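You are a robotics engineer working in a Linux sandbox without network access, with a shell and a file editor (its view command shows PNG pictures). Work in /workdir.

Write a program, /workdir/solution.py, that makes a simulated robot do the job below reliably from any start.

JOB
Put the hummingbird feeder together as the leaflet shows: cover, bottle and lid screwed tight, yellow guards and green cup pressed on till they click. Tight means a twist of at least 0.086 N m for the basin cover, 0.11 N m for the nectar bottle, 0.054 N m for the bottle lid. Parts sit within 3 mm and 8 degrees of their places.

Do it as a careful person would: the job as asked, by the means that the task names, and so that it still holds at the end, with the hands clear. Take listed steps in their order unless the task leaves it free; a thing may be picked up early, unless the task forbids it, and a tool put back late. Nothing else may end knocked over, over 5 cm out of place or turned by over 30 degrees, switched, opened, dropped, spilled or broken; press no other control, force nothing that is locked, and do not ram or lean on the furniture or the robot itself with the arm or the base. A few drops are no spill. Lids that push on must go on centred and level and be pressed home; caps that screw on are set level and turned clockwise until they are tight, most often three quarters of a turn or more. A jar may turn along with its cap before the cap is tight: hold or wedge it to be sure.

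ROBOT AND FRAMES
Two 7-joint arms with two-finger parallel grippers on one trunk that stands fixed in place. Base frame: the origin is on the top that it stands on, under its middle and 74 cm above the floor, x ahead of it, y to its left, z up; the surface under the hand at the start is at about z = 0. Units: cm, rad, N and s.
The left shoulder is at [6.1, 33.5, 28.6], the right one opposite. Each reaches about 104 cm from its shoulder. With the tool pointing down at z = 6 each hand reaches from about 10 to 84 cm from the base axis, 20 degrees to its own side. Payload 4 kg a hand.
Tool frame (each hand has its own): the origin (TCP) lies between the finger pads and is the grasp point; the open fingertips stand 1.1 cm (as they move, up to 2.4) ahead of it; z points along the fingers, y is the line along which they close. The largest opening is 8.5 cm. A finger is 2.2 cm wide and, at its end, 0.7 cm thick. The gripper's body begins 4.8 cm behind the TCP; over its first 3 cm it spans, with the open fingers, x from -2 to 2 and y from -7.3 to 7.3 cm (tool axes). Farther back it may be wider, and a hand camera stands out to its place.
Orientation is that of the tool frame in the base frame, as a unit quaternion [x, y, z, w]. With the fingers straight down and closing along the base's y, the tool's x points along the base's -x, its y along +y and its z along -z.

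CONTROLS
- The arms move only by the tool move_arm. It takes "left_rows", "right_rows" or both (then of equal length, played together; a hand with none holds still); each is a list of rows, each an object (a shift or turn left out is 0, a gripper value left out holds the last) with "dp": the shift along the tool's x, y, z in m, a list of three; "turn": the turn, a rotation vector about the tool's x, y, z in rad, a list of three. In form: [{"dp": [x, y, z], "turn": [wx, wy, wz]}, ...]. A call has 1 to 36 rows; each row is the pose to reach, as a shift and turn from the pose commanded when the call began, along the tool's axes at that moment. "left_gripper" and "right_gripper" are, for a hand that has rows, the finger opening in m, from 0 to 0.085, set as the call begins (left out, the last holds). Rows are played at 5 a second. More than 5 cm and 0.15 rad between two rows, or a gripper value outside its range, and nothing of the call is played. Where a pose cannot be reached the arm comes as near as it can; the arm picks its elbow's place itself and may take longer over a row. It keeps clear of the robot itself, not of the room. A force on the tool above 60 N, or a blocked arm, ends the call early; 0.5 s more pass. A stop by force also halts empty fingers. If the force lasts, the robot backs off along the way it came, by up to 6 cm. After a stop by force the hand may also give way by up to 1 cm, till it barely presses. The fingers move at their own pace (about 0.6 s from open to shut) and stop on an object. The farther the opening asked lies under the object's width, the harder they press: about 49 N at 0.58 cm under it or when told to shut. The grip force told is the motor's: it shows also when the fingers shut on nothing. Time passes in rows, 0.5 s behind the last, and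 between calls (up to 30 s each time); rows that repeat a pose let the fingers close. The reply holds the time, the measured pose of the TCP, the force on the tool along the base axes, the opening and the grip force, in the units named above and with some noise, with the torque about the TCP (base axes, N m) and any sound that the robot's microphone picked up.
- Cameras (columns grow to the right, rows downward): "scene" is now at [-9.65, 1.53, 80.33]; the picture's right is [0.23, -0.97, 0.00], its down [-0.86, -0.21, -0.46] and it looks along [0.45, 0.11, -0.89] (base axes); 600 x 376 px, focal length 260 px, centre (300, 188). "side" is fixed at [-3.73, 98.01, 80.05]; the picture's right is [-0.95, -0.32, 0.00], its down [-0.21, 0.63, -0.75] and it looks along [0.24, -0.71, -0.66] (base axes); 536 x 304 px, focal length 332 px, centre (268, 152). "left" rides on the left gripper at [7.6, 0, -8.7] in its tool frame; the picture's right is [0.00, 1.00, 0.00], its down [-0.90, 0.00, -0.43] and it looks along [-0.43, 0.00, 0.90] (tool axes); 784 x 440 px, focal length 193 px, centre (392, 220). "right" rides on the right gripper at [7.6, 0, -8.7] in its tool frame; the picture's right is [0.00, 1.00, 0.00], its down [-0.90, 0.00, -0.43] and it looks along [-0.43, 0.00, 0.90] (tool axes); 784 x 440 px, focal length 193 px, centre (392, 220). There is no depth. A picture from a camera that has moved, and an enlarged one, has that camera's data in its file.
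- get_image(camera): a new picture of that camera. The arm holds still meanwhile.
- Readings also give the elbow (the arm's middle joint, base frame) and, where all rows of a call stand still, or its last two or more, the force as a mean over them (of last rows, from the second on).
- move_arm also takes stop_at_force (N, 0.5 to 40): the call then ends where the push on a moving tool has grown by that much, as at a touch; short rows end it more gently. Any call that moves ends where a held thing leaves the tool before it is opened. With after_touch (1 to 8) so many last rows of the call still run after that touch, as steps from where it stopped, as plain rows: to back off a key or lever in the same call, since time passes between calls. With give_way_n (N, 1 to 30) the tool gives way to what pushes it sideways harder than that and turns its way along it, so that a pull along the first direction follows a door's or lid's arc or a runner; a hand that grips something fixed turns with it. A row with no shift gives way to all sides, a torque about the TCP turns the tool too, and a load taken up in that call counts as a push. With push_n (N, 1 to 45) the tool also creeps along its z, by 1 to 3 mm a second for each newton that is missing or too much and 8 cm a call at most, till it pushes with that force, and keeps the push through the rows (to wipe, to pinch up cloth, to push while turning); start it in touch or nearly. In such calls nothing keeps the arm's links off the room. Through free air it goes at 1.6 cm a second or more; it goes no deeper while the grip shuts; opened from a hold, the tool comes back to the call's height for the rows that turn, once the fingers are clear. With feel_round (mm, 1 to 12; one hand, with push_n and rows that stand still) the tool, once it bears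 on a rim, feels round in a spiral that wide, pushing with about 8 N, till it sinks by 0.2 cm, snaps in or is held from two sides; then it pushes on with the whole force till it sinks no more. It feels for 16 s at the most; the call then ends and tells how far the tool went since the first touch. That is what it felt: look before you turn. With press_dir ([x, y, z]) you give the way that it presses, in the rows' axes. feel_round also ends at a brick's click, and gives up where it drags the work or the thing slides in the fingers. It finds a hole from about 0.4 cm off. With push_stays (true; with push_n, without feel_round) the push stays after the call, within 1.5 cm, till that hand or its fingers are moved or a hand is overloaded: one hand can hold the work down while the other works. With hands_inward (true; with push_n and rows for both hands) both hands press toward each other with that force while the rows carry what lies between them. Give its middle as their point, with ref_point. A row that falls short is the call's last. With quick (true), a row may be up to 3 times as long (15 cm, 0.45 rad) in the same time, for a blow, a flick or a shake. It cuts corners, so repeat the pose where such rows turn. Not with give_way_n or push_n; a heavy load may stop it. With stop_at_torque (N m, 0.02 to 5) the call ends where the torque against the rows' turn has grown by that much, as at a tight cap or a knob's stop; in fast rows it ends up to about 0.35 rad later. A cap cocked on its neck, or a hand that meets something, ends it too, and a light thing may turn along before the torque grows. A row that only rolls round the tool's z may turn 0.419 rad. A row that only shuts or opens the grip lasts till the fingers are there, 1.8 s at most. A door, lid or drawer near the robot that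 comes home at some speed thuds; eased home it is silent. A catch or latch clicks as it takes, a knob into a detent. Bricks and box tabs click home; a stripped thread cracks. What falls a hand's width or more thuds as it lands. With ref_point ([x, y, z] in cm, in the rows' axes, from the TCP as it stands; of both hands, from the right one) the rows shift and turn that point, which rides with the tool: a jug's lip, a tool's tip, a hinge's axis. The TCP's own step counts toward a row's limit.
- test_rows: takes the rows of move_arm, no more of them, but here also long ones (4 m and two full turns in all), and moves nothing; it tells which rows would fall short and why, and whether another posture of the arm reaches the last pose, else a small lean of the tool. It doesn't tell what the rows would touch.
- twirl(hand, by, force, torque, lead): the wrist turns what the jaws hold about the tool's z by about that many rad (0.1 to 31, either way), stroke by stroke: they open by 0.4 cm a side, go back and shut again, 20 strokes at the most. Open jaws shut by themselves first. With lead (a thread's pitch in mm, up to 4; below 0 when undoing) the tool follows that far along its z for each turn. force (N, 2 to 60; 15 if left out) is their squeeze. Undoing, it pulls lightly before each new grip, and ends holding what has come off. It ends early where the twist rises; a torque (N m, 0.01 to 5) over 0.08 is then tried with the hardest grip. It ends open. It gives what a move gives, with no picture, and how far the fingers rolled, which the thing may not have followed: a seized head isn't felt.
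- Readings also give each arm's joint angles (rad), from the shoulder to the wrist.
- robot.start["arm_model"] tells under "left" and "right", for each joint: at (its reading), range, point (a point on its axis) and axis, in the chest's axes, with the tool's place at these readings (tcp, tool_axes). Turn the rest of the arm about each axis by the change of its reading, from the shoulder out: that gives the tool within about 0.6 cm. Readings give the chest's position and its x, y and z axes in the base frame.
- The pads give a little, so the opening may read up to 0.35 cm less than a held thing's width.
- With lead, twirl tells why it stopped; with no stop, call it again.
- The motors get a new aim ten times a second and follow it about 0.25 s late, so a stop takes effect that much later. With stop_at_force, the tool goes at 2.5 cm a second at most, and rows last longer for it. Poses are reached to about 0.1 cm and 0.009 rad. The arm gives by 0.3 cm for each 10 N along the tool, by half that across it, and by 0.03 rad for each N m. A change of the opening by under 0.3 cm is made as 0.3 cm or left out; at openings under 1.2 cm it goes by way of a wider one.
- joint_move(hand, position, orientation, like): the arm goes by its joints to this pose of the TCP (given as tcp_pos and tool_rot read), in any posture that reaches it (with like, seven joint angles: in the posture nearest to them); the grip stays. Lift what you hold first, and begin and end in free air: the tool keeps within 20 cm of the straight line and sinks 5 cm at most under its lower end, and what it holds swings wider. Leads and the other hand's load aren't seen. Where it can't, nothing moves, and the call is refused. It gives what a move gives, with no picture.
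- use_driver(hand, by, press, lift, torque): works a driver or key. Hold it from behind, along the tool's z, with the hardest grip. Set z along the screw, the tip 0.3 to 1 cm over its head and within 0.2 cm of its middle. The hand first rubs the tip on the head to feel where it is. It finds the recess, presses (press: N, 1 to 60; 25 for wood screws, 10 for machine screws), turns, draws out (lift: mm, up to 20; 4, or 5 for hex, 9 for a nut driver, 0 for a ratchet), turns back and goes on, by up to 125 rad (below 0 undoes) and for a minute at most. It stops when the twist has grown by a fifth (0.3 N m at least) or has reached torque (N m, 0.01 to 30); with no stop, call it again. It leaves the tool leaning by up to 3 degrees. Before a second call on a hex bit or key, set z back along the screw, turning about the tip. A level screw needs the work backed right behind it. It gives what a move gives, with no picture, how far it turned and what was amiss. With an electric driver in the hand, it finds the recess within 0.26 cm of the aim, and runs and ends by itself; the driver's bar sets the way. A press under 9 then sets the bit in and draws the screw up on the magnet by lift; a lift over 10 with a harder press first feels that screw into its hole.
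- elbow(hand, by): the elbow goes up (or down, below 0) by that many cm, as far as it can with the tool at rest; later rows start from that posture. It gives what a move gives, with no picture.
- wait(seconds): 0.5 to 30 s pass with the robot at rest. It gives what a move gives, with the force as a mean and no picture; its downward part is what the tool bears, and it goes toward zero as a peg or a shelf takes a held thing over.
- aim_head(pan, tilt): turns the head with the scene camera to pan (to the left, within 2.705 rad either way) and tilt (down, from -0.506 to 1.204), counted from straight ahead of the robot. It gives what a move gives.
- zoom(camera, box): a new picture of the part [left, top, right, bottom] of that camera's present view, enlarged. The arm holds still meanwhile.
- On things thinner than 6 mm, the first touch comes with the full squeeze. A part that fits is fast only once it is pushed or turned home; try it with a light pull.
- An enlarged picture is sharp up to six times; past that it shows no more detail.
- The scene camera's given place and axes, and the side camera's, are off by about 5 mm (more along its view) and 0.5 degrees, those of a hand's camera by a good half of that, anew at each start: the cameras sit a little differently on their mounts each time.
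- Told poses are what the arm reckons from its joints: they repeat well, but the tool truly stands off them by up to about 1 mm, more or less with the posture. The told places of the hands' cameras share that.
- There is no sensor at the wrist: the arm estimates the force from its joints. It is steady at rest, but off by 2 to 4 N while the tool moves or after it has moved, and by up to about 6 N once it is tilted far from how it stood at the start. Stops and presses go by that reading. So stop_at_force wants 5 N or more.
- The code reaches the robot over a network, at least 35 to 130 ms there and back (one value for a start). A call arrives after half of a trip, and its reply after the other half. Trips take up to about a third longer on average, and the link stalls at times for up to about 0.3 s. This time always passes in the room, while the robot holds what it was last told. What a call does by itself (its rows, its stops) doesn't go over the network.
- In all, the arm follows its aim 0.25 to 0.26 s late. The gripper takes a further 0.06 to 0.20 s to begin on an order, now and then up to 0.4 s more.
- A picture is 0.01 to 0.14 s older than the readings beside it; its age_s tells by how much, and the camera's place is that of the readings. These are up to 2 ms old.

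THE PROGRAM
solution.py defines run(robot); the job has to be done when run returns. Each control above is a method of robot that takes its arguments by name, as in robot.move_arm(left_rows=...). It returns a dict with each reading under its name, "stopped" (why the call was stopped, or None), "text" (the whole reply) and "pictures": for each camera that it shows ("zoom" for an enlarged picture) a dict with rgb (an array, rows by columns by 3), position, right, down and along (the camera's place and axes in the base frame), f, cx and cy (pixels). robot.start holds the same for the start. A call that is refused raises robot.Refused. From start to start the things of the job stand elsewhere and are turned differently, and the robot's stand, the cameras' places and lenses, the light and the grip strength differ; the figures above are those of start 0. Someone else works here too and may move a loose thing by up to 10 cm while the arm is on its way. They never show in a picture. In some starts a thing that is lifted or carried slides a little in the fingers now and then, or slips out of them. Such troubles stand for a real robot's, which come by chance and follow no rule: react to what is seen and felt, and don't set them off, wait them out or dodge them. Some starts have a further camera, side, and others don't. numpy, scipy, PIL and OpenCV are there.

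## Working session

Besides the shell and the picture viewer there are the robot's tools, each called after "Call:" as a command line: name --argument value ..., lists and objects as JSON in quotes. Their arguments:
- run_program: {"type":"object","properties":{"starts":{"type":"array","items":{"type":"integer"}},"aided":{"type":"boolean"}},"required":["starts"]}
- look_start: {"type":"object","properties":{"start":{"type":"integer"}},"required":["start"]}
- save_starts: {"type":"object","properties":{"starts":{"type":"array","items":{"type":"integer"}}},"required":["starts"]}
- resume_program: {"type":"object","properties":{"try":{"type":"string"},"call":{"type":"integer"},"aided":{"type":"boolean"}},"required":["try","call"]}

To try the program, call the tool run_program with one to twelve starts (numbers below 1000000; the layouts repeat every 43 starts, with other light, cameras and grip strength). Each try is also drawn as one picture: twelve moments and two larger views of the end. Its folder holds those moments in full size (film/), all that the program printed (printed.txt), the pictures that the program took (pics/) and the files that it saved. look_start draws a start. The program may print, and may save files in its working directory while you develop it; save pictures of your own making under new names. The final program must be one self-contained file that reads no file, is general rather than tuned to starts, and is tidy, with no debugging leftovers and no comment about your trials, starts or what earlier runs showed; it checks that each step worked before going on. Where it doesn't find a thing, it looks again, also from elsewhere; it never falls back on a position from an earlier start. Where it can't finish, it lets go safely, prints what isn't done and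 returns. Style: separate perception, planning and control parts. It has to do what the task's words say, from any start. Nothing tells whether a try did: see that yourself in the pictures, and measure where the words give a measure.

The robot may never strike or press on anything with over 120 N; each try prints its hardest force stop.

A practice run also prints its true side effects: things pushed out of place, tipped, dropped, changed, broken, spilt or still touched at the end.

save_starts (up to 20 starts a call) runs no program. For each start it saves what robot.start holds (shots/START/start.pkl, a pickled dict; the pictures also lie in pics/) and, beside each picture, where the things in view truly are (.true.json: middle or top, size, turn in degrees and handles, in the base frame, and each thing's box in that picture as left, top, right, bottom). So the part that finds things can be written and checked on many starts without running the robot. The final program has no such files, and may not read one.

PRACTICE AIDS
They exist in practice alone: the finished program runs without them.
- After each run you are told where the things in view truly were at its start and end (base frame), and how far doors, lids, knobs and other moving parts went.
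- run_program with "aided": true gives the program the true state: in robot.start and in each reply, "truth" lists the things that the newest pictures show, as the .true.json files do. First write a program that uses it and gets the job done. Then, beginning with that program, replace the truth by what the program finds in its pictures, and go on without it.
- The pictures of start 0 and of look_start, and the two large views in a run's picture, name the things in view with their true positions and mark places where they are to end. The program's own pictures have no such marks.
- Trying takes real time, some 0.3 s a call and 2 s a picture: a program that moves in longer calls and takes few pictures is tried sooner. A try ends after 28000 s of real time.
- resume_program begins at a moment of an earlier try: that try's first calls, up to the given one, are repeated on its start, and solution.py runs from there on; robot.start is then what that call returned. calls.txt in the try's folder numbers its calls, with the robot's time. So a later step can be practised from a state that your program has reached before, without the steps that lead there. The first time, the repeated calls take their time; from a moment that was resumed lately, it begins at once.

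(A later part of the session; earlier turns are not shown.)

```bash
cd /workdir && cat src/35_scene.py src/40_kin.py
```

```text
# ======================================================================================
# Perception: what lies where on the table
# ======================================================================================

FAIR_SCORE, GOOD_SCORE, SURE_SCORE = 0.45, 0.62, 0.75
ARM_REACH, WALL_GAP = 112.0, 1.5


class Scene:
    """The things found so far. Those in mounted make up the feeder, basin first."""

    def __init__(self, shoulders):
        self.shoulders = shoulders
        self.things, self.mounted = [], []
        self.held = None
        self.leaflet, self.table = None, None
        self.refuted = []

    def loose(self, kind):
        return [t for t in self.things if t.kind is kind and t not in self.mounted and t is not self.held]

    def fitted(self, kind):
        return [t for t in self.mounted if t.kind is kind]

    def missing(self):
        return [kind for kind in KINDS if sum(t.kind is kind for t in self.things) < kind.count]

    def obstacles(self):
        return [t for t in self.things if t is not self.held]

    def refute(self, thing):
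        """Forgets a thing; the like of it will need more proof at that place."""
        self.things.remove(thing)
        self.refuted.append(thing)

    def find_furniture(self, views):
        """Finds the leaflet and the table, and tells whether it did."""
        if self.leaflet is None:
            self.leaflet = find_leaflet(views, ARM_REACH)
        if self.leaflet is not None:
            for view in views:
                self.hide_leaflet(view)
            self.table = find_table(views, self.leaflet)
        return self.table is not None

    def outside(self, points):
        """How far points lie beyond the table's edges, seen from above."""
        return (np.abs(apply(inverse(self.table), points)[..., :2]) - TABLE_HALVES).max(axis=-1)

    def wall_distance(self, points):
        """A wall may rise just behind each edge of the table but the one that the leaflet faces."""
        if self.table is None:
            return np.full(points.shape[:-1], np.inf)
        x, y, _ = np.moveaxis(apply(inverse(self.table), points), -1, 0)
        return np.minimum(TABLE_HALVES[0] - x, TABLE_HALVES[1] - np.abs(y)) + WALL_GAP

    def leaflet_distance(self, points):
        if self.leaflet is None:
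            return np.full(points.shape[:-1], np.inf)
        x, y, z = np.moveaxis(apply(inverse(self.leaflet), points), -1, 0)
        slope = unit(LEAFLET_RISE)
        profile = np.max([z * slope[0] - x * slope[2], z - LEAFLET_RISE[2], x - LEAFLET_DEPTH], axis=0)
        beside = np.abs(y) - LEAFLET_HALF_WIDTH
        return np.hypot(np.maximum(profile, 0), np.maximum(beside, 0)) + np.minimum(np.maximum(profile, beside), 0)

    def hide_leaflet(self, view):
        if self.leaflet is not None:
            view.hide([np.vstack([LEAFLET_FACE, LEAFLET_FOOT])], self.leaflet, 0.015)

    def update(self, view, middle, radius, wanted=None):
        """Refits the loose things within a circle, and seeks those that are missing or have been moved;
        the wanted one even if little of its place shows. Returns the things that the view bears out."""
        view = view.without(self.mounted + [self.held] * bool(self.held), 0.015)
        borne_out, doubted = self.refit(view, middle, radius, wanted)
        return borne_out + self.seek(view, middle, radius + 8, doubted)

    def refit(self, view, middle, radius, wanted=None):
        """Refits the things that rest within a circle. Returns those borne out and those in doubt."""
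        borne_out, doubted = [], []
        for thing in [t for kind in KINDS for t in self.loose(kind) if norm((t.middle - middle)[:2]) < radius]:
            if thing.astray:
                continue
            again = fit_resting(view, thing.kind, thing.pose, 0.6)
            if thing is wanted and again.score < SURE_SCORE:
                again = best_of([again, fit_resting(view, thing.kind, thing.pose, 2.0)])
            alone = all(t.kind is not thing.kind or t.floor_distance(again.middle) > 0 for t in borne_out)
            if alone and again.score > (GOOD_SCORE if thing is wanted else SURE_SCORE):
                thing.pose = again.pose
                borne_out.append(thing)
            elif thing is wanted or view.share_seen(thing) > 0.8:
                doubted.append(thing)
        return borne_out, doubted

    def seek(self, view, middle, radius, doubted):
        """Seeks missing things, and doubted ones anew, within a circle. Returns those that it finds."""
        finds = []
        for kind in KINDS:
            if kind not in self.missing() and all(t.kind is not kind for t in doubted):
                continue
            for found in detect(view, kind, middle, radius, lambda spots: self.vacant(kind, spots, doubted)):
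                former = min((t for t in doubted if t.kind is kind), default=None,
                             key=lambda t: norm(t.middle - found.middle))
                near = former and norm(former.middle - found.middle) < 3
                if found.score < (GOOD_SCORE if near else SURE_SCORE):
                    continue
                if not self.vacant(kind, found.middle[None], doubted)[0]:
                    continue
                if near or former and kind not in self.missing():
                    doubted.remove(former)
                    former.move_to(found.pose)
                    former.examined = False
                    finds.append(former)
                elif kind in self.missing():
                    self.things.append(found)
                    finds.append(found)
        return finds

    def survey(self, fresh, older):
        """Takes stock of the loose things anew, the large ones first. What was known and what the fresh
        views suggest is weighed in all views, and the guesses best borne out are kept."""
        known = [t for kind in KINDS for t in self.loose(kind)]
        self.things = [t for t in self.things if t not in known]
        for kinds in [KINDS[:3]] + [(kind,) for kind in KINDS[3:]]:
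            if not set(kinds) & set(self.missing()):
                continue
            in_the_way = [t for t in self.things if (t.kind, *kinds) != (BLOCK, SEAL)]
            views = [view.without(in_the_way, 0.004) for view in fresh + older]
            guesses = []
            for kind in [kind for kind in kinds if kind in self.missing()]:
                guesses += [(t, 0.3) for t in known if t.kind is kind]
                for view in views[:len(fresh)]:
                    found = detect(view, kind, self.table[:3, 3], norm(TABLE_HALVES), lambda s: self.vacant(kind, s))
                    guesses += [(t, 0.0) for t in found if t.score > GOOD_SCORE]
            things = [weigh(views, guess) for guess, _ in guesses]
            for thing, (_, credit) in zip(things, guesses):
                thing.score += credit - 0.6 * sum(t.kind is thing.kind and norm(t.middle - thing.middle) < 2
                                                  for t in self.refuted)
            for thing in sorted(things, key=lambda t: -t.score):
                if thing.score > 0.2 and thing.kind in self.missing() and self.vacant(thing.kind, thing.middle[None], (), 1)[0]:
                    self.things.append(thing)

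    def likely_spots(self, views, kind, middle, radius):
        """Where two views from above suggest that a part of the kind has fallen; best first."""
        for view in views:
            self.refit(view.without(self.mounted, 0.015), middle, radius)
        views = [view.without(self.alike(kind), 0.006) for view in views]
        top = max([1.5] + [t.place[2] + t.kind.height for t in self.mounted if t.kind.radius > 6])
        heights = np.arange(0.3, top + kind.blob[0] + 0.5, 0.4)
        spots = spot_raised_blobs(views, kind, middle, radius, heights)
        return spots[self.outside(spots) < 0]

    def examine(self, views, kind, spot):
        """The part of the kind that two close views show near a spot, lying any way."""
        views = [view.without(self.alike(kind), 0.006).without(self.things, 0.004, spot[2] + 0.5) for view in views]
        found = fit_astray(views, kind, spot)
        found.come_to_rest()
        return found

    def alike(self, kind):
        return [t for t in self.things if t.kind.colour == kind.colour]

    def vacant(self, kind, spots, doubted=(), margin=0.0):
        """Whether a part of the kind could lie at the spots, by a margin away from the like of it."""
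        free = (self.outside(spots) < 0) & (self.leaflet_distance(spots) > 0)
        for other in self.obstacles():
            if other not in doubted and {kind, other.kind} != {SEAL, BLOCK}:
                free &= other.floor_distance(spots) > margin * (other.kind is kind)
        if kind is SEAL:
            blocks = [norm((spots - block.place)[:, :2]) < 2.5 for block in self.loose(BLOCK)]
            free &= np.any(blocks, axis=0) == (spots[:, 2] > 1)
        return free

    @property
    def site(self):
        """The feeder's middle, on the table's level."""
        return self.mounted[0].place * (1, 1, 0)

    @property
    def tower(self):
        """The parts that stand on the cover's neck and hide it."""
        return [t for t in self.mounted if t.kind in (BOTTLE, LID, MOAT)]

    def add_to_feeder(self, thing):
        seat = min(self.seats(thing.kind), key=lambda place: norm(place - thing.place))
        thing.pose = standing(seat, yaw_of(thing.pose), thing.kind.seat)
        self.mounted.append(thing)

    def ports(self):
        """The places of the four ports, on the table's level."""
        yaw = yaw_of(self.fitted(COVER)[0].pose)
        return [self.site + PORT_RADIUS * heading(yaw + i * np.pi / 2) for i in range(4)]

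    def pegs(self):
        return [Thing(PEG, standing(place, z=COVER.seat)) for place in self.ports()] if self.fitted(COVER) else []

    def seats(self, kind):
        """The places on the feeder, on the table's level, that still lack a part of the kind."""
        places = self.ports() if kind.count > 1 else [self.site]
        return [p for p in places if all(norm((t.place - p)[:2]) > 1 for t in self.fitted(kind))]

    def fit_seated(self, view, thing):
        """Fits a part that has just been put on, at the height of its seat."""
        seat = min(self.seats(thing.kind), key=lambda place: norm(place - thing.place))
        if thing.kind is RING:
            return self.fit_ring(view, seat)
        return fit_resting(view, thing.kind, standing(seat, yaw_of(thing.pose), thing.kind.seat), 0.5)

    def seated(self, thing):
        """Whether a thing sits in one of the places that lack it."""
        off = min(norm((thing.place - place)[:2]) for place in self.seats(thing.kind))
        return off < 0.35 and abs(thing.place[2] - thing.kind.seat) < 0.3 and tilt_of(thing.pose) < 0.12

    def feeder(self):
        """The foot of the feeder as far as it is put together, as one thing."""
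        basin = self.mounted[0]
        if self.fitted(BOTTLE):
            return Thing(CLOSED_BASIN, basin.pose)
        if not self.fitted(COVER):
            return Thing(RINGED_BASIN if self.fitted(RING) else BASIN, basin.pose)
        pose = standing(self.site, yaw_of(self.fitted(COVER)[0].pose))
        rim, neck, ports = ([piece + COVER.seat * UP for piece in pieces] for _, pieces in COVER.layers)
        layers = [("red", rim + [HUB]), ("dark", neck)]
        covered = {kind: [any(norm((t.place - place)[:2]) < 1 for t in self.fitted(kind)) for place in self.ports()]
                   for kind in (FLOWER, GUARD)}
        pegs = [np.maximum(port, (-np.inf, -np.inf, GUARD.seat * flower))
                for port, flower, guard in zip(ports, covered[FLOWER], covered[GUARD]) if not guard]
        guards = repeated(GUARD.pieces[0] + (PORT_RADIUS, 0, GUARD.seat), 4)
        guards = [piece for piece, there in zip(guards, covered[GUARD]) if there]
        layers += [layer for layer in (("shade", pegs), ("yellow", guards)) if layer[1]]
        return Thing(Kind("feeder", layers, COVER.solids, CLOSED_BASIN.blob, period=COVER.period), pose)

    def track_feeder(self, view, turned=False):
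        """Refits the feeder, or seeks it if it has been moved or turned. Tells whether it was found."""
        feeder = self.feeder()
        found = None if turned else fit_resting(view, feeder.kind, feeder.pose, 0.5)
        if turned or found.score < GOOD_SCORE:
            others = [fit_any_turn(view, feeder.kind, feeder.place, 0, 0, yaw_of(feeder.pose))] + [found] * (not turned)
            if others[0].score < GOOD_SCORE:
                others += detect(view, feeder.kind, feeder.place, 14, lambda s: self.outside(s) < 0, yaw_of(feeder.pose))
            found = best_of(others)
        if found.score < FAIR_SCORE:
            return False
        before = feeder.pose
        feeder.move_to(found.pose)
        self.carry_feeder(feeder.pose @ inverse(before))
        return True

    def track_top(self, view):
        """Refits the feeder by its topmost part, the bottle or the lid. Tells whether that shows."""
        top = self.mounted[-1]
        found = fit_resting(view, BOTTLE_MOUTH if top.kind is BOTTLE else top.kind, top.pose, 0.6)
        if found.score > FAIR_SCORE:
            self.carry_feeder(shift(*found.place - top.place))
        return found.score > FAIR_SCORE

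    def carry_feeder(self, motion):
        for thing in self.mounted:
            thing.pose = motion @ thing.pose

    def fit_ring(self, view, place):
        others = [t for t in self.mounted if t.kind not in (BASIN, RING, FLOWER, GUARD)]
        return fit_any_turn(view.without(others + [Thing(BASIN, self.mounted[0].pose)], 0.004), RING, place, 0, RING.seat)

    def track_ring(self, view):
        """Refits the perch ring round the basin. Tells by how much it has turned, or None if it doesn't show."""
        ring = self.fitted(RING)[0]
        found = self.fit_ring(view, ring.place)
        if found.score < 0.3:
            return None
        before = yaw_of(ring.pose)
        ring.move_to(found.pose)
        return wrap(yaw_of(ring.pose) - before)


# ======================================================================================
# Planning: arm kinematics
# ======================================================================================

LINK_RADIUS = 5.0


def spin(axis, angles):
    """Rotation matrices about one axis for a vector of angles."""
    k = np.cross(np.eye(3), axis)
    return np.eye(3) + np.sin(angles)[:, None, None] * k + (1 - np.cos(angles))[:, None, None] * (k @ k)


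class Kinematics:
    """Forward and inverse kinematics of one arm, for many postures at once."""

    def __init__(self, model, chest):
        self.limits = np.array(model["range"])
        self.axes, self.points = np.zeros((7, 3)), np.zeros((7, 3))
        undo = chest
        for i, reading in enumerate(model["at"]):
            self.axes[i] = unit(undo[:3, :3] @ model["axis"][i])
            self.points[i] = apply(undo, np.array([model["point"][i]]))[0]
            undo = shift(*self.points[i]) @ turn(*(-reading * self.axes[i])) @ shift(*-self.points[i]) @ undo
        tool = shift(*model["tcp"])
        tool[:3, :3] = Rotation.from_matrix(np.transpose(model["tool_axes"])).as_matrix()
        self.tool = undo @ tool
        self.signs = np.sign(self.axes.sum(axis=1))
        self.shoulder = np.append(self.points[0, :2], self.points[1, 2])
        self.upper, self.fore, self.hand = np.diff([*self.points[[1, 3, 5], 2], self.tool[2, 3]])

    def forward(self, q):
        """Tool poses, and the points and axes of the joints, for postures q (n x 7)."""
        q = np.atleast_2d(q)
        rot, move = np.tile(np.eye(3), (len(q), 1, 1)), np.zeros((len(q), 3))
        points, axes = [], []
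        for i in range(7):
            points.append(rot @ self.points[i] + move)
            axes.append(rot @ self.axes[i])
            rot = rot @ spin(self.axes[i], q[:, i])
            move = points[-1] - rot @ self.points[i]
        carried = np.tile(np.eye(4), (len(q), 1, 1))
        carried[:, :3, :3], carried[:, :3, 3] = rot, move
        return carried @ self.tool, np.stack(points, 1), np.stack(axes, 1)

    def seed(self, poses, swivel):
        """Closed-form postures of an arm without link offsets; swivel is the third joint."""
        y, z = np.eye(3)[1:]
        wrist = poses[:, :3, 3] - self.hand * poses[:, :3, 2] - self.shoulder
        cosine = (norm(wrist) ** 2 - self.upper ** 2 - self.fore ** 2) / (2 * self.upper * self.fore)
        q4 = np.arccos(np.clip(cosine, -0.95, 0.985))
        q3 = np.broadcast_to(swivel, q4.shape)
        out = self.fore * np.sin(q4)
        side = np.clip(out * np.sin(q3) / np.maximum(norm(wrist[:, :2]), 1e-6), -1, 1)
        q1 = azimuth(wrist) - np.arcsin(side)
        q2 = (np.arctan2(norm(wrist[:, :2]) * np.sqrt(1 - side ** 2), wrist[:, 2])
              - np.arctan2(out * np.cos(q3), self.upper + self.fore * np.cos(q4)))
        forearm = spin(z, q1) @ spin(y, q2) @ spin(z, q3) @ spin(y, q4)
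        rest = np.swapaxes(forearm, 1, 2) @ poses[:, :3, :3] @ self.tool[:3, :3].T
        q5 = azimuth(rest[:, :, 2])
        bend = np.where(np.abs(q5) > 0.6 * np.pi, -1, 1)
        q5 = np.where(bend < 0, wrap(q5 + np.pi), q5)
        q6 = bend * np.arccos(np.clip(rest[:, 2, 2], -1, 1))
        q7 = azimuth((np.swapaxes(spin(z, q5) @ spin(y, q6), 1, 2) @ rest)[:, :, 0])
        return wrap(np.stack([q1, q2, q3, q4, q5, q6, q7], 1) * self.signs)

    def refine(self, q, poses, rounds=5):
        """Postures near q that reach the poses with the third joint kept, and whether they do."""
        q = np.array(q, float)
        for left in range(rounds, -1, -1):
            tools, points, axes = self.forward(q)
            slew = rotation_vector(poses[:, :3, :3] @ np.swapaxes(tools[:, :3, :3], 1, 2))
            error = np.hstack([poses[:, :3, 3] - tools[:, :3, 3], 30 * slew])
            if not left:
                return q, norm(error) < 0.15
            jac = np.concatenate([np.cross(axes, tools[:, None, :3, 3] - points), 30 * axes], 2)
            jac[:, 2] = 0
            step = jac @ np.linalg.solve(np.swapaxes(jac, 1, 2) @ jac + 0.3 * np.eye(6), error[..., None])
            q += np.clip(step[..., 0], -0.3, 0.3)

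    def capsules(self, q):
        """(End, end, radius) of the arm's base, upper arm, forearm, wrist and hand."""
        tool, joints, _ = self.forward(q)
        palm = tool[0, :3, 3] - 8 * tool[0, :3, 2]
        chain = [self.shoulder * (1, 1, 0), self.shoulder, joints[0, 3], joints[0, 5], palm]
        return [(a, b, LINK_RADIUS) for a, b in zip(chain, chain[1:])] + [(palm, palm, 10.0)]

    def roll_room(self, q, way):
        """How far the last joint can roll the tool about its z, forward (1) or back (-1)."""
        way = way * self.signs[6] * np.sign(self.tool[2, 2])
        return self.limits[6, 1] - 0.2 - way * np.asarray(q)[..., 6]

    def slack(self, q):
        """How far the postures are from the nearest joint limit."""
        return np.minimum(q - self.limits[:, 0], self.limits[:, 1] - q).min(axis=-1)
```

```bash
cd /workdir && cat src/30_vision.py
```

```text
# ======================================================================================
# Perception: finding parts and fitting their outlines in single pictures
# ======================================================================================

def excess(a, b):
    return (a - b) / (a + b + 16)


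# For each tone: how it follows from red, green and blue, and the step that counts as an edge.
TONES = {
    "red": (lambda r, g, b: excess(r, g), 0.14),
    "yellow": (lambda r, g, b: (np.minimum(r, g) - b) / (np.maximum(r, b) + 30), 0.13),
    "green": (lambda r, g, b: excess(2 * g, b + np.maximum(0.75 * r, b)), 0.07),
    "wood": (lambda r, g, b: excess(r, b), 0.08),
    "white": (lambda r, g, b: np.log(np.minimum(g, b) + 30), 0.12),
    "dark": (lambda r, g, b: -np.log(r + 30), 0.2),
    "pale": (lambda r, g, b: np.log(b + 30), 0.03),
    "tint": (lambda r, g, b: excess(g + b, 2 * r), 0.012),
    "gleam": (lambda r, g, b: np.log(r + 30), 0.06),
    "shade": (lambda r, g, b: np.log(r + 30), 0.04),
}
# Outlines that only the light draws: their lack proves nothing. A shade may fall either way.
LIGHT_TONES = ("gleam", "shade")


class View:
    """A picture with its camera, and with the regions in which something is known to be in the way."""

    def __init__(self, picture):
        self.rgb = cv2.GaussianBlur(np.float32(picture["rgb"]), (0, 0), 0.6)
        self.place = np.array(picture["position"], float)
        self.axes = np.column_stack([picture["right"], picture["down"], picture["along"]])
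        self.focal = picture["f"]
        self.centre = np.array([picture["cx"], picture["cy"]]) - 0.5
        self.clear = np.ones(self.rgb.shape[:2], np.uint8)
        self.tones = {}

    def moved(self, pose):
        self.place, self.axes = pose[:3, :3] @ self.place + pose[:3, 3], pose[:3, :3] @ self.axes
        return self

    def without(self, things, margin=0.0, above=-np.inf):
        """The same view with some more things in the way, as far as their pieces reach above a level."""
        other = copy(self)
        other.clear, other.tones = self.clear.copy(), dict(self.tones)
        for thing in things:
            other.hide([hull for hull in thing.kind.hulls if apply(thing.pose, hull)[:, 2].max() > above], thing.pose, margin)
        return other

    def depth(self, points):
        return (points - self.place) @ self.axes[:, 2]

    def project(self, points):
        local = (points - self.place) @ self.axes
        return self.centre + self.focal * local[..., :2] / np.maximum(local[..., 2:], 1e-3)

    def pixel_size(self, point):
        return max(self.depth(point), 1.0) / self.focal

    def sample(self, tone, pixels):
        if tone not in self.tones:
            self.tones[tone] = TONES[tone][0](*cv2.split(self.rgb))
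        return self.read(self.tones[tone], pixels, cv2.INTER_LINEAR, cv2.BORDER_REPLICATE)

    def shows(self, pixels):
        return self.read(self.clear, pixels, cv2.INTER_NEAREST, cv2.BORDER_CONSTANT) > 0

    @staticmethod
    def read(image, pixels, interpolation, border):
        grid = np.float32(np.clip(pixels, -100, 1e4)).reshape(len(pixels), -1, 2)
        if not grid.size:
            return np.zeros(pixels.shape[:-1])
        return cv2.remap(image, grid, None, interpolation, borderMode=border).reshape(pixels.shape[:-1])

    def paint(self, mask, pieces, pose):
        """Fills the silhouettes of convex pieces into a mask and returns their corners in turn."""
        rims = []
        for piece in pieces:
            points = apply(pose, piece)
            points = points[self.depth(points) > 0.5]
            if len(points) > 2:
                pixels = np.float32(self.project(points))
                order = cv2.convexHull(pixels, returnPoints=False)[:, 0]
                corners = pixels[order]
                if np.abs(corners).max() > 2 * max(mask.shape):
                    frame = np.float32([(-1, -1), (1, -1), (1, 1), (-1, 1)]) * max(mask.shape)
                    corners = cv2.intersectConvexConvex(corners, frame)[1]
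                if corners is not None:
                    cv2.fillConvexPoly(mask, np.int32(np.round(corners * 8)), 1, shift=3)
                rims.append(points[order])
        return rims

    def hide(self, pieces, pose=np.eye(4), margin=0.0):
        """Marks the pieces as being in the way, with a margin in rad around them."""
        mask = np.zeros_like(self.clear)
        self.paint(mask, pieces, pose)
        self.clear[cv2.dilate(mask, np.ones((1 + 2 * int(margin * self.focal),) * 2)) > 0] = 0

    def outline(self, pieces, pose, alike=()):
        """Points in plain view on the joint silhouette of the pieces, their outward normals in the picture,
        and the number of points on all of it. It has no edge where it meets pieces that look alike."""
        mask = np.zeros_like(self.clear)
        self.paint(mask, alike, pose)
        rims = self.paint(mask, pieces, pose)
        if not rims:
            return np.zeros((0, 3)), np.zeros((0, 2)), 100
        starts, ends = np.vstack(rims), np.vstack([np.roll(rim, -1, 0) for rim in rims])
        sides = self.project(ends) - self.project(starts)
        run = np.append(0, np.cumsum(norm(sides)))
        count = int(np.clip(run[-1], 12, 110 + 8 * len(pieces)))
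        side, part = np.divmod(np.interp((np.arange(count) + 0.5) / count * run[-1], run, np.arange(len(run))), 1)
        side = np.minimum(side.astype(int), len(sides) - 1)
        points = starts[side] + part[:, None] * (ends - starts)[side]
        normals = unit(sides[side, ::-1] * [1, -1])
        pixels = self.project(points)
        outer = self.read(mask, pixels + 1.6 * normals, cv2.INTER_NEAREST, cv2.BORDER_CONSTANT) == 0
        seen = outer & self.shows(pixels + 3 * normals) & self.shows(pixels - 3 * normals)
        return points[seen], normals[seen], max(outer.sum(), 1)

    def share_seen(self, thing):
        points, _, size = self.outline(thing.kind.pieces, thing.pose)
        return len(points) / size

    def steps(self, tone, pixels, normals, gap):
        """How sharply the tone falls along the normals, in units of the step that counts as an edge.
        Pale glass is lighter than its ground, or darker and tinted."""
        def fall(name):
            return (self.sample(name, pixels - gap * normals) - self.sample(name, pixels + gap * normals)) / TONES[name][1]

        if tone == "pale":
            return np.maximum(fall(tone), 1.2 * fall("tint") - 0.5 * fall(tone))
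        return np.abs(fall(tone)) if tone == "shade" else fall(tone)

    def edges(self, tone, points, normals, reach):
        """The offset in pixels to the best edge within reach of each point, and its strength."""
        offsets = np.linspace(-reach, reach, 25)
        spacing = offsets[1] - offsets[0]
        pixels = self.project(points)[:, None] + offsets[:, None] * normals[:, None]
        steps = self.steps(tone, pixels, normals[:, None], max(1.4, spacing)) * self.shows(pixels)
        best = np.argmax(steps * (1 - 0.6 * (offsets / reach) ** 2), axis=1)
        strength = steps[np.arange(len(best)), best]
        near = np.abs(offsets - offsets[best, None]) <= max(2.5, 1.5 * spacing)
        weights = np.maximum(steps - 0.5 * strength[:, None], 1e-6) * near
        return weights @ offsets / weights.sum(axis=1), strength


@dataclass
class Fit:
    """A fitted pose; for each layer, its tone, the number of points on its outline, the share
    of them in view, the share of those on an edge and how exactly they lie on it."""
    pose: np.ndarray
    tones: list
    sizes: np.ndarray
    seen: np.ndarray
    support: np.ndarray
    exactness: np.ndarray

    @property
    def likeness(self):
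        """A stricter score, for telling apart the ways in which a part may lie."""
        weights = np.sqrt(self.sizes) * self.seen * [tone not in LIGHT_TONES for tone in self.tones]
        return float(weights @ self.exactness / max(weights.sum(), 8))

    def score(self, enough):
        """How well the picture bears the fit out, if that share of the first outline is enough to see."""
        shown = np.minimum(1, self.seen / enough)
        weights = np.minimum(self.sizes, 100) * shown + 1e-6
        telling = [tone not in LIGHT_TONES for tone in self.tones]
        return float(shown[0] * max(np.average(self.support, weights=weights * chosen) for chosen in (telling, 1)))


def screens(view, layers, pose, pieces, tone):
    """The other pieces in front of which a layer shows no edge: those of its tone, glass that hides it,
    and all of them if it is a dark mark on an end that is turned away."""
    eye, level = apply(inverse(pose), view.place)[0], pieces[0][0, 2]
    away = tone == "dark" and unit(eye - level * UP)[2] * (1 if level else -1) < 0.25
    return [piece for other, others in layers if others is not pieces for piece in others
            if away or other == tone != "dark" or (other, tone) == ("pale", "red") and eye[2] > piece[:, 2].min()]


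def fit_outline(views, layers, pose, frame, spread, reach):
    """Moves a model until its outlines lie on the edges in one or more pictures.

    spread: how far it is expected to be off, along and about the frame's axes; 0 holds it fast.
    reach: how far from the outline an edge is sought at first.
    """
    free = np.flatnonzero(spread)
    prior = np.diag(1 / np.asarray(spread, float)[free] ** 2)
    outlines = [(view, view.pixel_size(frame[:3, 3]), *layer) for view in views for layer in layers]
    fine = max(0.13, *[2.5 * pixel for _, pixel, _, _ in outlines])
    nudges = [frame @ shift(*d[:3]) @ turn(*d[3:]) @ inverse(frame) for d in 1e-3 * np.eye(6)[free]]
    change, result = np.zeros(6), pose
    for span in [*np.geomspace(max(reach, fine), fine, 4), fine]:
        slopes, misses, weights = [], [], []
        sizes, seen, support, exactness = np.zeros((4, len(outlines)))
        for i, (view, pixel, tone, pieces) in enumerate(outlines):
            points, normals, sizes[i] = view.outline(pieces, result, screens(view, layers, result, pieces, tone))
            if not len(points):
                continue
            offsets, strength = view.edges(tone, points, normals, span / pixel)
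            off = np.where(strength > 1, np.abs(offsets) * pixel / fine, np.inf)
            seen[i], support[i], exactness[i] = len(points) / sizes[i], np.mean(off < 0.65), np.mean(np.exp(-8 * off ** 2))
            moves = [view.project(apply(nudge, points)) - view.project(points) for nudge in nudges]
            slopes.append(1e3 * pixel * np.einsum("kni,ni->nk", moves, normals))
            misses.append(offsets * pixel)
            weights.append(np.clip(strength - 0.5, 0, 1.5) * 12 / max(sizes[i], 40))
        if not slopes:
            break
        slopes, misses, weights = np.vstack(slopes), np.hstack(misses), np.hstack(weights)
        step = np.zeros(len(free))
        for scale in span * np.array([1.0, 0.5, 0.3, 0.25]):
            trust = weights / (1 + ((misses - slopes @ step) / scale) ** 2) ** 2 / (0.3 * span) ** 2
            step = np.linalg.solve(slopes.T * trust @ slopes + prior, slopes.T * trust @ misses - prior @ change[free])
        change[free] += step
        result = frame @ shift(*change[:3]) @ turn(*change[3:]) @ inverse(frame) @ pose
    return Fit(result, [tone for _, _, tone, _ in outlines], sizes, seen, support, exactness)


def outline_match(view, layers, pose, gap):
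    """A quick, tolerant measure of how well the outlines lie on edges."""
    total = 0.0
    for tone, pieces in layers:
        points, normals, _ = view.outline(pieces, pose)
        if len(points):
            steps = view.steps(tone, view.project(points), normals, max(1.5, gap / view.pixel_size(points[0])))
            total += np.tanh(steps / 3).sum() / max(len(points), 10)
    return total


def blob_response(view, kind, height, middle, radius):
    """A grid on the level at that height, and how strongly each of its points shows the kind's blob."""
    _, inner, outer = kind.blob
    tone = kind.colour
    cell = float(np.clip(outer[0] / 10, 0.2, 0.4))
    level = level_grid(np.arange(-radius - outer[1], radius + outer[1], cell), np.append(middle[:2], height))
    pixels = view.project(level)
    shown = np.float32(view.shows(pixels) & (view.depth(level) > 1))
    values = np.float32(view.sample(tone, pixels)) * shown
    span = np.arange(-np.ceil(outer[1] / cell), np.ceil(outer[1] / cell) + 1) * cell
    distance = np.hypot(*np.meshgrid(span, span))
    means, valid = [], norm(level[..., :2] - middle[:2]) <= radius
    for low, high in (inner, outer):
        kernel = np.float32((distance >= low) & (distance <= high))
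        share = cv2.filter2D(shown, -1, kernel / kernel.sum())
        means.append(cv2.filter2D(values, -1, kernel / kernel.sum()) / np.maximum(share, 0.05))
        valid &= share > 0.2
    return level, np.float32((means[0] - means[1]) * valid / TONES[tone][1])


def peaks(grid, response):
    """The points of a grid at which a response is strong and stronger than round about, best first."""
    chosen = (response > 0.7) & (response >= cv2.dilate(response, np.ones((9, 9))))
    return grid[chosen][np.argsort(-response[chosen])]


def spot_raised_blobs(views, kind, middle, radius, heights):
    """Likely places of a kind's blob at any of the heights, on which all views agree; best first."""
    grids, responses = [], []
    for height in heights:
        levels, each = zip(*[blob_response(view, kind, height, middle, radius) for view in views])
        grids.append(levels[0])
        responses.append(0.8 * np.min(each, axis=0) + 0.2 * np.max(each, axis=0))
    best = np.argmax(responses, axis=0)
    return peaks(np.take_along_axis(np.array(grids), best[None, ..., None], 0)[0], np.max(responses, axis=0))


def best_of(things):
    return max(things, key=lambda thing: thing.score)


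def fit_resting(view, kind, pose, reach, rise=0.0):
    """Fits a part that rests on a level surface; its score tells how well the picture bears it out."""
    turns = 0.3 if kind.period or tilt_of(pose) > 0.3 else 0.0
    frame = shift(*Thing(kind, pose).middle)
    fit = fit_outline([view], kind.layers, pose, frame, (5, 5, rise, 0, 0, turns), reach)
    return Thing(kind, fit.pose, fit.score(0.5))


def fit_held(view, kind, tool, grasp, opening, slide=0.06):
    """Fits a part between the fingers; grasp is the tool's pose in the part's frame, as far as known,
    and slide is how far the part may be off along the fingers."""
    layers, pose = [*kind.layers, *kind.details], tool @ inverse(grasp)
    if kind is SEAL:
        squeeze = inverse(pose) @ tool @ np.diag([1, opening / (2 * kind.radius), 1, 1]) @ inverse(tool) @ pose
        layers = [(tone, [apply(squeeze, piece) for piece in pieces]) for tone, pieces in layers]
    size = max(kind.radius, kind.height / 2)
    spread = (0.3, 0.04, slide, 0.003 * size, 0.008 * size, 0.02 * bool(kind.period))
    fit = fit_outline([view], layers, pose, tool @ shift(z=tip_reach(opening) - 0.6), spread, 0.5 + slide / 2)
    return Thing(kind, fit.pose, fit.score(0.25))


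def fit_pads(view, tool, opening):
    """How far the fingers show off the tool's pose, in the tool frame; None if they don't show clearly."""
    pose = tool
    for reach in (0.8, 0.3):
        fit = fit_outline([view], [("dark", pad_linings(opening))], pose, tool, (0.5, 0.5, 0.5, 0, 0, 0), reach)
        pose = fit.pose
    return (inverse(tool) @ pose)[:3, 3] if fit.support[0] > 0.8 else None


def fit_any_turn(view, kind, spot, tilt, height, yaw=0.0):
    """Fits a resting part that has its blob near the spot and may be turned any way from the yaw."""
    lying = tilt > 0.3
    if kind.period and not lying:
        pose = standing(spot, yaw, height)
        spot = fit_outline([view], kind.layers[:1], pose, pose, (5, 5, 0, 0, 0, 0), 0.8).pose[:3, 3]
    turns = np.arange(0, 2 * np.pi, 0.2) if lying else np.arange(0, kind.period + 0.01, 0.07) - kind.period / 2
    poses = [standing(spot, yaw + by, height) @ shift(x=-kind.blob[0] * np.sin(tilt)) @ turn(y=tilt) for by in turns]
    layers = kind.layers if lying else kind.layers[1:] or kind.layers
    matches = [outline_match(view, layers, pose, 0.5 if lying else 0.15) for pose in poses]
    poses = [poses[i] for i in np.argsort(matches)[-3 if lying else -1:]]
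    if kind is BLOCK:
        return best_of(fit_resting(view, kind, poses[0] @ turn(z=by), 0.8) for by in (0, np.pi / 2))
    return best_of(fit_resting(view, kind, pose, 0.8 if lying or not kind.period else 0.35) for pose in poses)


def detect(view, kind, middle, radius, allowed, yaw=0.0):
    """Parts of a kind that may rest within a circle, at spots that are allowed, best first."""
    found = []
    for tilt, height in kind.rests:
        for rise in (0.0, 1.5) if kind is BOTTLE and tilt else (0.0,):
            spots = peaks(*blob_response(view, kind, height + kind.blob[0] * np.cos(tilt) + rise, middle, radius))
            for spot in spots[allowed(spots)][:2 * kind.count + 2]:
                found.append(fit_any_turn(view, kind, spot, tilt, height, yaw))
    return sorted(found, key=lambda thing: -thing.score)


def attitudes(kind):
    """Rotations that point a kind's axis all ways in which it may come to lie, the closer the larger it is."""
    step = float(np.clip(1 / max(kind.radius, kind.height / 2), 0.14, 0.52))
    most = 0.6 if kind.radius > 6 else np.pi / 2 if kind.two_sided else np.pi
    return [turn(z=yaw) @ turn(y=tilt) for tilt in np.linspace(0, most, 1 + round(most / step))
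            for yaw in np.linspace(0, 2 * np.pi, max(1, round(2 * np.pi * np.sin(tilt) / step)), endpoint=False)]


def fit_astray(views, kind, spot):
    """Fits a part that has its blob near the spot and may lie any way, in views from different sides."""
    layers = [*kind.layers, *kind.details, *kind.marks]

    def best_matches(poses, gap, count):
        return sorted(poses, key=lambda pose: -sum(outline_match(view, kind.layers, pose, gap) for view in views))[:count]

    def fit(pose, reach):
        spread = (1, 1, 1, 0.5, 0.5, 0.3 * bool(kind.period))
        return fit_outline(views, layers, pose, pose @ shift(z=kind.blob[0]), spread, reach)

    size = min(kind.radius / 2, 1.2)
    poses = [shift(*spot) @ attitude @ shift(z=-kind.blob[0]) for attitude in attitudes(kind)]
    fits = sorted((fit(pose, size) for pose in best_matches(poses, size / 2, 46 if kind.radius < 1 else 12)),
                  key=lambda found: -found.likeness)[:3]
    turns = [turn(z=by) for by in np.arange(0, kind.period + 0.01, 0.07)]
    found = max((fit(best_matches([first.pose @ by for by in turns], 0.15, 1)[0], 0.3) for first in fits),
                key=lambda found: found.likeness)
    return Thing(kind, found.pose, found.likeness)


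def lies_as_thought(view, thing):
    """Whether a close view shows a thing where it is thought to be, and with the same end up."""
    kind = thing.kind
    fit = fit_outline([view], [*kind.layers, *kind.details, *kind.marks], thing.pose, thing.pose, (1, 1, 0, 0, 0, 0), 0.5)
    return norm(fit.pose[:3, 3] - thing.place) < 0.5 and fit.likeness > (0.3 if thing.examined else 0.72)


def weigh(views, guess):
    """The guess as refitted in the view that bears it out best, scored by how much all views speak for it."""
    fits = [best_of(fit_resting(view, guess.kind, guess.pose, reach) for reach in (0.8, 2.0))
            for view in views if view.share_seen(guess) > 0.5]
    best = best_of(fits) if fits else guess
    return Thing(guess.kind, best.pose, sum(max(thing.score - 0.55, -0.25) for thing in fits))


def leaflet_match(view, places, yaw):
    """How much the view shows a light rectangle with red print on it, if the leaflet stands at those places."""
    steps, margin = np.linspace(0.06, 0.94, 7), 0.035
    corner, sides = LEAFLET_FACE[0], [LEAFLET_FACE[1] - LEAFLET_FACE[0], LEAFLET_RISE]

    def pixels(spots, at):
        return view.project(at[:, None] + apply(turn(z=yaw), corner + np.array(spots) @ sides))

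    inside, outside = (pixels([spot for t in steps for spot in ((t, d), (t, 1 - d), (d, t), (1 - d, t))], places)
                       for d in (margin, -margin))
    fall = np.tanh(4 * (view.sample("white", inside) - view.sample("white", outside)))
    match = (fall * view.shows(inside) * view.shows(outside)).mean(axis=1)
    likely = np.flatnonzero(match > 0.1)
    if len(likely):
        red = view.sample("red", pixels([(u, v) for u in steps for v in steps], places[likely]))
        printed = np.mean(red > np.median(red, axis=1, keepdims=True) + 0.1, axis=1)
        match[likely] *= np.clip(printed / 0.06, 0.3, 1)
    normal = np.cross(*sides) @ turn(z=yaw)[:3, :3].T
    return match * ((places - view.place) @ normal > 0)


def find_leaflet(views, reach):
    """The pose of the leaflet that all views together bear out best, or None."""
    places = level_grid(np.arange(-reach, reach, 1.5), 0).reshape(-1, 3)
    places = places[(norm(places) < reach) & (places[:, 0] > -reach / 4)]
    yaws = np.arange(0, 2 * np.pi, np.pi / 36)
    matches = np.array([sum(leaflet_match(view, places, yaw) for view in views) for yaw in yaws])
    if matches.max() < 0.6:
        return None
    row, column = np.unravel_index(np.argmax(matches), matches.shape)
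    pose = standing(places[column], yaws[row])
    fits = [fit_outline([view], [("white", [LEAFLET_FACE])], pose, pose, (1, 1, 0, 0, 0, 0.05), 1.5) for view in views]
    return max(fits, key=lambda fit: fit.score(1)).pose


def edge_field(view, level):
    """The colour edges on a grid of points, as complex numbers whose angle is twice that of their normal."""
    pixels = view.project(level)
    tones = [cv2.GaussianBlur(gain * view.sample(tone, pixels), (0, 0), 1) for tone, gain in (("white", 1), ("wood", 5))]
    field = sum((along_x + 1j * along_y) ** 2 for along_y, along_x in map(np.gradient, tones))
    shown = cv2.erode(np.uint8(view.shows(pixels) & (view.depth(level) > 1)), np.ones((5, 5)))
    return field / (np.abs(field) + 0.02 ** 2) * shown


def find_table(views, leaflet):
    """The pose of the table under the robot and the leaflet, with edges along its rim and none inside; or None."""
    half = int(norm(TABLE_HALVES)) + 2
    level = level_grid(np.arange(-2.0 * half, 2 * half + 1), 0)
    field = sum(edge_field(view, level) for view in views)
    offsets = level[half:-half, half:-half]
    carried = np.vstack([np.zeros(3), apply(leaflet, LEAFLET_FOOT[:2])])
    best, pose = 0.4 * 4 * TABLE_HALVES.sum(), None
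    for yaw in yaw_of(leaflet) + np.radians(np.arange(-45, 45, 0.5)):
        axes = turn(z=yaw)[:3, :2]
        beyond = np.abs(offsets @ axes) - TABLE_HALVES
        rim = beyond.max(axis=-1)
        kernel = (np.maximum(1 - np.abs(rim), 0) - (np.abs(rim + 5) < 2) / 8) * np.sign(beyond @ (1, -1))
        match = cv2.filter2D(np.real(field * np.exp(-2j * yaw)), -1, kernel)[half:-half, half:-half]
        match *= np.all(np.abs((carried - offsets[..., None, :]) @ axes) < TABLE_HALVES, axis=(-1, -2))
        if match.max() > best:
            best, pose = match.max(), standing(offsets.reshape(-1, 3)[match.argmax()], yaw)
    return pose
```

```bash
cd /workdir && cat dev/log.py dev/build.sh dev/show.sh dev/replay.py dev/ed.py; cat /tmp/t5.py; ls; ls runs 2>/dev/null | tail -20
```

```text
# ---- dev logging (not part of the final program) ----
import time as _time, functools as _ft, traceback as _tb
np.set_printoptions(precision=2, suppress=True, linewidth=200)
_L = {'link': None, 'n': 0, 'depth': 0, 'inupd': 0}
def _say(*a):
    l = _L['link']
    print('%4d %6.1f' % (_L['n'], l.readings['t'] if l else 0), ' ' * _L['depth'], *a, flush=True)
def _truth(name, near):
    c = [t for t in _L['link'].readings.get('truth', []) if t['name'] == name]
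    if not c: return ''
    t = min(c, key=lambda t: norm(np.array(t['centre'][:2]) - near[:2]))
    return 'TRUE %s y%s t%s z%s' % (t['centre'][:2], t['yaw'], t['tilt'], t['foot_top_z'])
def _th(t): return '%s %s z%.2f y%.0f t%.1f s%.2f %s' % (t.kind.name.split()[-1], t.middle[:2], t.place[2], np.degrees(yaw_of(t.pose)), np.degrees(tilt_of(t.pose)), t.score, _truth(t.kind.name, t.middle))
def _fmt(v):
    if isinstance(v, Thing): return _th(v)
    if isinstance(v, Kind): return v.name
    if isinstance(v, Move): return 'Move(%s c%.1f lean%.0f goal %s)' % (v.hand, v.cost, np.degrees(lean_of(v.grasp)), None if v.goal is None else v.goal[:3, 3])
    if isinstance(v, np.ndarray) and v.shape == (4, 4): return 'P(%s y%.0f)' % (v[:3, 3], np.degrees(yaw_of(v)))
    if isinstance(v, (list, tuple)) and v and isinstance(v[0], Thing): return '\n        '.join([''] + [_th(t) for t in v])
    if isinstance(v, (View, Arm)) or callable(v): return ''
    if isinstance(v, np.ndarray) and v.ndim == 2: return str(v[:4].round(1).tolist())
    if isinstance(v, float): return '%.2f' % v
    return str(v)
def _wrap(owner, name, pre=True, post=True, extra=None):
    f = getattr(owner, name) if owner else globals()[name]
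    @_ft.wraps(f)
    def g(*a, **k):
        args = a[1:] if owner else a
        if pre: _say('>', name, *[_fmt(v) for v in args]); _L['depth'] += 1
        t0 = _time.process_time()
        if name == 'update': _L['inupd'] = 1
        if name.startswith('track'): _L['best'] = 0
        try: r = f(*a, **k)
        except Trouble as e:
            if not getattr(e, 'said', 0): _say('!! TROUBLE', name, e); e.said = 1; _L.setdefault('troubles', []).append('%d %s' % (_L['n'], e))
            raise
        finally:
            if pre: _L['depth'] -= 1
            if name == 'update': _L['inupd'] = 0
        if name == 'fit_resting': _L['best'] = max(_L.get('best', 0), r.score)
        if post and not (name == 'seek' and (not r or _L['inupd'])): _say('<', name, _fmt(r), extra(a, r) if extra else '', '(%.1fs cpu)' % (_time.process_time() - t0) if _time.process_time() - t0 > 1 else '')
        return r
    setattr(owner, name, g) if owner else globals().__setitem__(name, g)
_call = Link.call
def _lcall(self, control, **k):
    _L['link'] = self; _L['n'] += 1
    try: r = _call(self, control, **k)
    except Trouble as e: _say('REFUSED', e); raise
    for h in HANDS:
        if h + '_rows' in k or (control == 'joint_move' and k['hand'] == h):
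            o = {a.replace(h + '_', ''): round(b, 4) for a, b in k.items() if a not in (h + '_rows', 'position', 'orientation', 'like', 'hand')}
            skip = ('t:', 'left_', 'right_', 'chest', 'head', 'left joints allow', 'right joints allow')
            s = ' | '.join(l for l in r['text'].split('\n') if l and not l.startswith(skip))
            _say('  .', h[0], 'J' if control == 'joint_move' else '%dr' % len(k[h + '_rows']), o or '', r[h + '_tcp_pos'], 'F', r[h + '_ft_force'], 'Tz', r[h + '_torque'][2], 'w', r[h + '_grip_width'], 'g', r[h + '_grasp_force'], 'q3,7', r[h + '_joint angles'][2], r[h + '_joint angles'][6], s[:170])
    return r
Link.call = _lcall
for _n in ('mount', 'fetch', 'set_down', 'empty_hand', 'search', 'visit', 'close_on', 'insert', 'press_home', 'screw_home', 'sight_feeder', 'confirm'): _wrap(Assembler, _n, post=False)
_wrap(Assembler, 'track_down', extra=lambda a, r: _th(a[1])); _wrap(Scene, 'likely_spots', pre=False, extra=lambda a, r: ''); _wrap(Scene, 'examine', pre=False); _wrap(Scene, 'fit_seated', pre=False); _wrap(None, 'lies_as_thought', pre=False)
_wrap(Assembler, 'inspect', extra=lambda a, r: _th(a[1]))
_wrap(Assembler, 'line_up')
_wrap(Scene, 'seek', pre=False)
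_wrap(Scene, 'update', pre=False, extra=lambda a, r: 'missing %s' % [k.name for k in a[0].missing()])
_wrap(Scene, 'track_feeder', pre=False, extra=lambda a, r: _th((a[0].fitted(COVER) or a[0].mounted)[0]) + ' best %.2f' % _L['best'])
_wrap(Scene, 'track_top', pre=False, extra=lambda a, r: _th(a[0].mounted[-1]) + ' best %.2f' % _L['best'])
_wrap(None, 'fit_resting', pre=False, post=False)
_wrap(Scene, 'track_ring', pre=False, extra=lambda a, r: _th(a[0].fitted(RING)[0]) + ' best %.2f' % _L['best'])
_wrap(Planner, 'next_move', pre=False); _wrap(Planner, 'clear_basin', pre=False)
_wrap(None, 'fit_held', pre=False, extra=lambda a, r: 'in tool %s was %s rot %s' % ((inverse(a[2]) @ r.pose)[:3, 3], inverse(a[3])[:3, 3], np.degrees(rotation_vector(inverse(a[2]) @ r.pose @ a[3]))))
_wrap(None, 'fit_pads', pre=False); _wrap(None, 'find_leaflet', pre=False); _wrap(None, 'find_table', pre=False); _wrap(Scene, 'survey', pre=False, extra=lambda a, r: ' '.join('%s%s%.1f' % (t.kind.name.split()[-1][:4], t.middle[:2].round(), t.score) for t in a[0].things if t not in a[0].mounted) + ' missing %s' % [k.name for k in a[0].missing()])
import pickle as _pk
_L['zooms'] = 0; _L['views'] = 0
_zoom = Eyes.zoom
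def _lzoom(self, *a): _L['zooms'] += 1; return _zoom(self, *a)
Eyes.zoom = _lzoom
_view_of = Eyes.view_of
def _lview(self, camera, picture):
    v = _view_of(self, camera, picture); sc = self.scene; A = _L['asm']
    if not _L['link']: return v
    d = dict(n=_L['n'], camera=camera, last_zoom=_L['zooms'], shape=v.clear.shape, place=v.place, axes=v.axes, focal=v.focal, centre=v.centre,
             clear=cv2.imencode('.png', v.clear)[1], rgb=cv2.imencode('.png', np.uint8(np.clip(picture['rgb'], 0, 255)))[1], things=[(t.kind.name, t.pose.copy(), t.score) for t in sc.things], mounted=[sc.things.index(t) for t in sc.mounted if t in sc.things],
             held=sc.things.index(sc.held) if sc.held else None, leaflet=sc.leaflet, table=sc.table, shoulders=sc.shoulders, grasp=A.grasp, mounts=self.mounts, hand=A.arm.hand,
             arms={h: (a.pose, a.joints, a.opening) for h, a in self.arms.items()}, truth=_L['link'].readings.get('truth'))
    with open('views.pkl', 'ab') as f: _pk.dump(d, f)
    return v
Eyes.view_of = _lview
_init = Assembler.__init__
def _linit(self, link):
    _L['asm'] = self; _init(self, link)
    s = dict(link.readings); s['pictures'] = {c: {**p, 'rgb': p['rgb'].shape} for c, p in s['pictures'].items()}
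    _pk.dump(s, open('start_small.pkl', 'wb'))
Assembler.__init__ = _linit
_run = run
def run(robot):
    try: _run(robot)
    except Exception: print(_tb.format_exc()[-1500:])
    print(' ' * 1500); print('TROUBLES', _L.get('troubles', [])[:12]); print('END calls', _L['n'], 't', _L['link'].readings['t'], 'mounted', len(_L['asm'].scene.mounted))
#!/bin/bash
cd /workdir; cat src/*.py > solution.py; cp solution.py dev/sol.py
if [ -n "$1" ]; then printf '\n\n' >> solution.py; cat "$@" >> solution.py; fi
python3 -m py_compile solution.py
#!/bin/bash
# show.sh run[_start] from to [width] : log lines of calls from..to
r=${1%_*}; s='*'; [[ $1 == *_* ]] && s=${1#*_}
f=$(ls -d /workdir/runs/$(printf %03d $r)_start$s | head -1)/printed.txt
awk -v a=$2 -v b=$3 '{ if ($1 ~ /^[0-9]+$/) n=$1; if (n>=a && n<=b && NF) print }' $f | sed -E 's/  +/ /g; s/stopped in row/stop r/; s/the commanded pose is now the measured one//; s/\(left hand\)|\(right hand\)//; s/^ ?([0-9]+) [0-9.]+ /\1 /; s/'"'"'//g; s/stop_at_force/saf/; s/stop_at_torque/sat/; s/, /,/g; s/ q3,7 [-0-9.]+ [-0-9.]+//' | cut -c1-${4:-200}
import sys; sys.path.insert(0,'dev')
from off import *
NAMES={k.name:k for k in KINDS}
def rundir(r):
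    r,_,s=str(r).partition("_"); return glob.glob("runs/%03d_start%s"%(int(r),s or "*"))[0]
@__import__('functools').lru_cache(None)
def records(r):
    out=[]
    with open(glob.glob(rundir(r)+'/**/views.pkl',recursive=True)[0],'rb') as f:
        while True:
            try: out.append(pickle.load(f))
            except EOFError: return out
def restore(r,d):
    """view, scene of a record"""
    if 'rgb' in d: return restore2(d)
    Z=sorted(glob.glob(rundir(r)+'/pics/*_zoom.png'),key=lambda f:int(f.split('/')[-1].split('_')[0])); k=d['last_zoom']+len(Z)-records(r)[-1]['last_zoom']
    p=load(Z[k-1])
    if p['rgb'].shape[:2]!=d['shape']:
        t=[load(f)['rgb'] for f in Z[k-4:k]]; p['rgb']=np.vstack([np.hstack(t[:2]),np.hstack(t[2:])])
    v=View(p); v.place,v.axes,v.focal,v.centre=d['place'],d['axes'],d['focal'],d['centre']; v.clear=cv2.imdecode(d['clear'],0)
    sc=Scene(d['shoulders']); sc.things=[Thing(NAMES[n],P,s) for n,P,s in d['things']]; sc.mounted=[sc.things[i] for i in d['mounted']]
    sc.held=None if d['held'] is None else sc.things[d['held']]; sc.leaflet,sc.table=d['leaflet'],np.load('shots/%d/table.npy'%(int(rundir(r).split('start')[1])%43))
    return v,sc
def restore2(d):
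    v=View(dict(rgb=cv2.imdecode(d['rgb'],1),position=d['place'],right=d['axes'][:,0],down=d['axes'][:,1],along=d['axes'][:,2],f=d['focal'],cx=d['centre'][0]+.5,cy=d['centre'][1]+.5)); v.clear=cv2.imdecode(d['clear'],0)
    sc=Scene(d['shoulders']); sc.things=[Thing(NAMES[n],P,s) for n,P,s in d['things']]; sc.mounted=[sc.things[i] for i in d['mounted']]
    sc.held=None if d['held'] is None else sc.things[d['held']]; sc.leaflet,sc.table=d['leaflet'],d['table']
    return v,sc
def at(r,n):
    d=[d for d in records(r) if d['n']<=n][-1]; return (*restore(r,d),d)
def draw(v,things,scale=1):
    im=overlay(v,[(t.kind.layers,t.pose) for t in things],scale)
    m=cv2.resize(v.clear,None,fx=scale,fy=scale,interpolation=cv2.INTER_NEAREST)==0
    im[m]=(im[m]*0.75+np.array([0,50,0])*0.8).astype(np.uint8); return im
if __name__=='__main__':
    r=sys.argv[1]; ims=[]; ns=[int(a) for a in sys.argv[4:]]
    for n in ns:
        v,sc,d=at(r,n); im=draw(v,sc.things); ims.append(cv2.resize(im,(784,int(784*im.shape[0]/im.shape[1])),interpolation=cv2.INTER_AREA))
    montage(ims,int(sys.argv[2]),'view/m.png',float(sys.argv[3]),labels=ns)
def planner_at(r,n):
    from types import SimpleNamespace as NS
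    v,sc,d=at(r,n); st=pickle.load(open(glob.glob(rundir(r)+'/**/start_small.pkl',recursive=True)[0],'rb'))
    arms={h:NS(kinematics=Kinematics(st['arm_model'][h],shift(*st['chest position'])),joints=d['arms'][h][1],bumps=[]) for h in HANDS}
    return Planner(sc,arms),sc,d
def sub(f,a,b,n=1):
    f=f if '/' in f else [g for g in __import__('glob').glob('/workdir/src/%s*.py'%f)][0]
    s=open(f).read(); assert s.count(a)>=1,(f,a); assert n==0 or s.count(a)==1,('many',f,a); open(f,'w').write(s.replace(a,b))
import sys; sys.path.insert(0,'dev')
from replay import *
np.set_printoptions(precision=2,suppress=True,linewidth=200)
pl,sc,d=planner_at('56_1',354)
g=Thing(GUARD,shift(25.07,18.35,0.75)@turn(z=np.radians(144))@turn(y=np.pi/2)@shift(z=-.7)); sc.things.append(g)
for flip in (0,1):
  g.pose=g.pose@upside_down(GUARD) if flip else g.pose
  m=pl.next_move(g); hover=backed_off(g.pose@m.grasp,7); q=pl.posture_for(m.hand,hover,2.33); q0=pl.arms[m.hand].joints
  print(m.hand,hover[:3,3],hover[:3,2],q0,q,pl.gaps(m.hand,np.array([q0,q]),2.33), pl.route(m.hand,q,2.33))
  print(pl.gaps(m.hand,np.linspace(q0,q,14),2.33)); park=pl.park_posture(m.hand); print(pl.gaps(m.hand,np.linspace(q0,park,14),2.33),pl.gaps(m.hand,np.linspace(park,q,14),2.33))
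__pycache__
dev
pics
runs
shots
solution.py
src
start0
view
050_start8
051_start44
051_start48
052_start1
052_start22
052_start3
052_start34
052_start5
052_start8
053_start34
054_start1
054_start3
054_start34
054_start5
055_start1
055_start34
056_start1
056_start22
056_start34
056_start5
```

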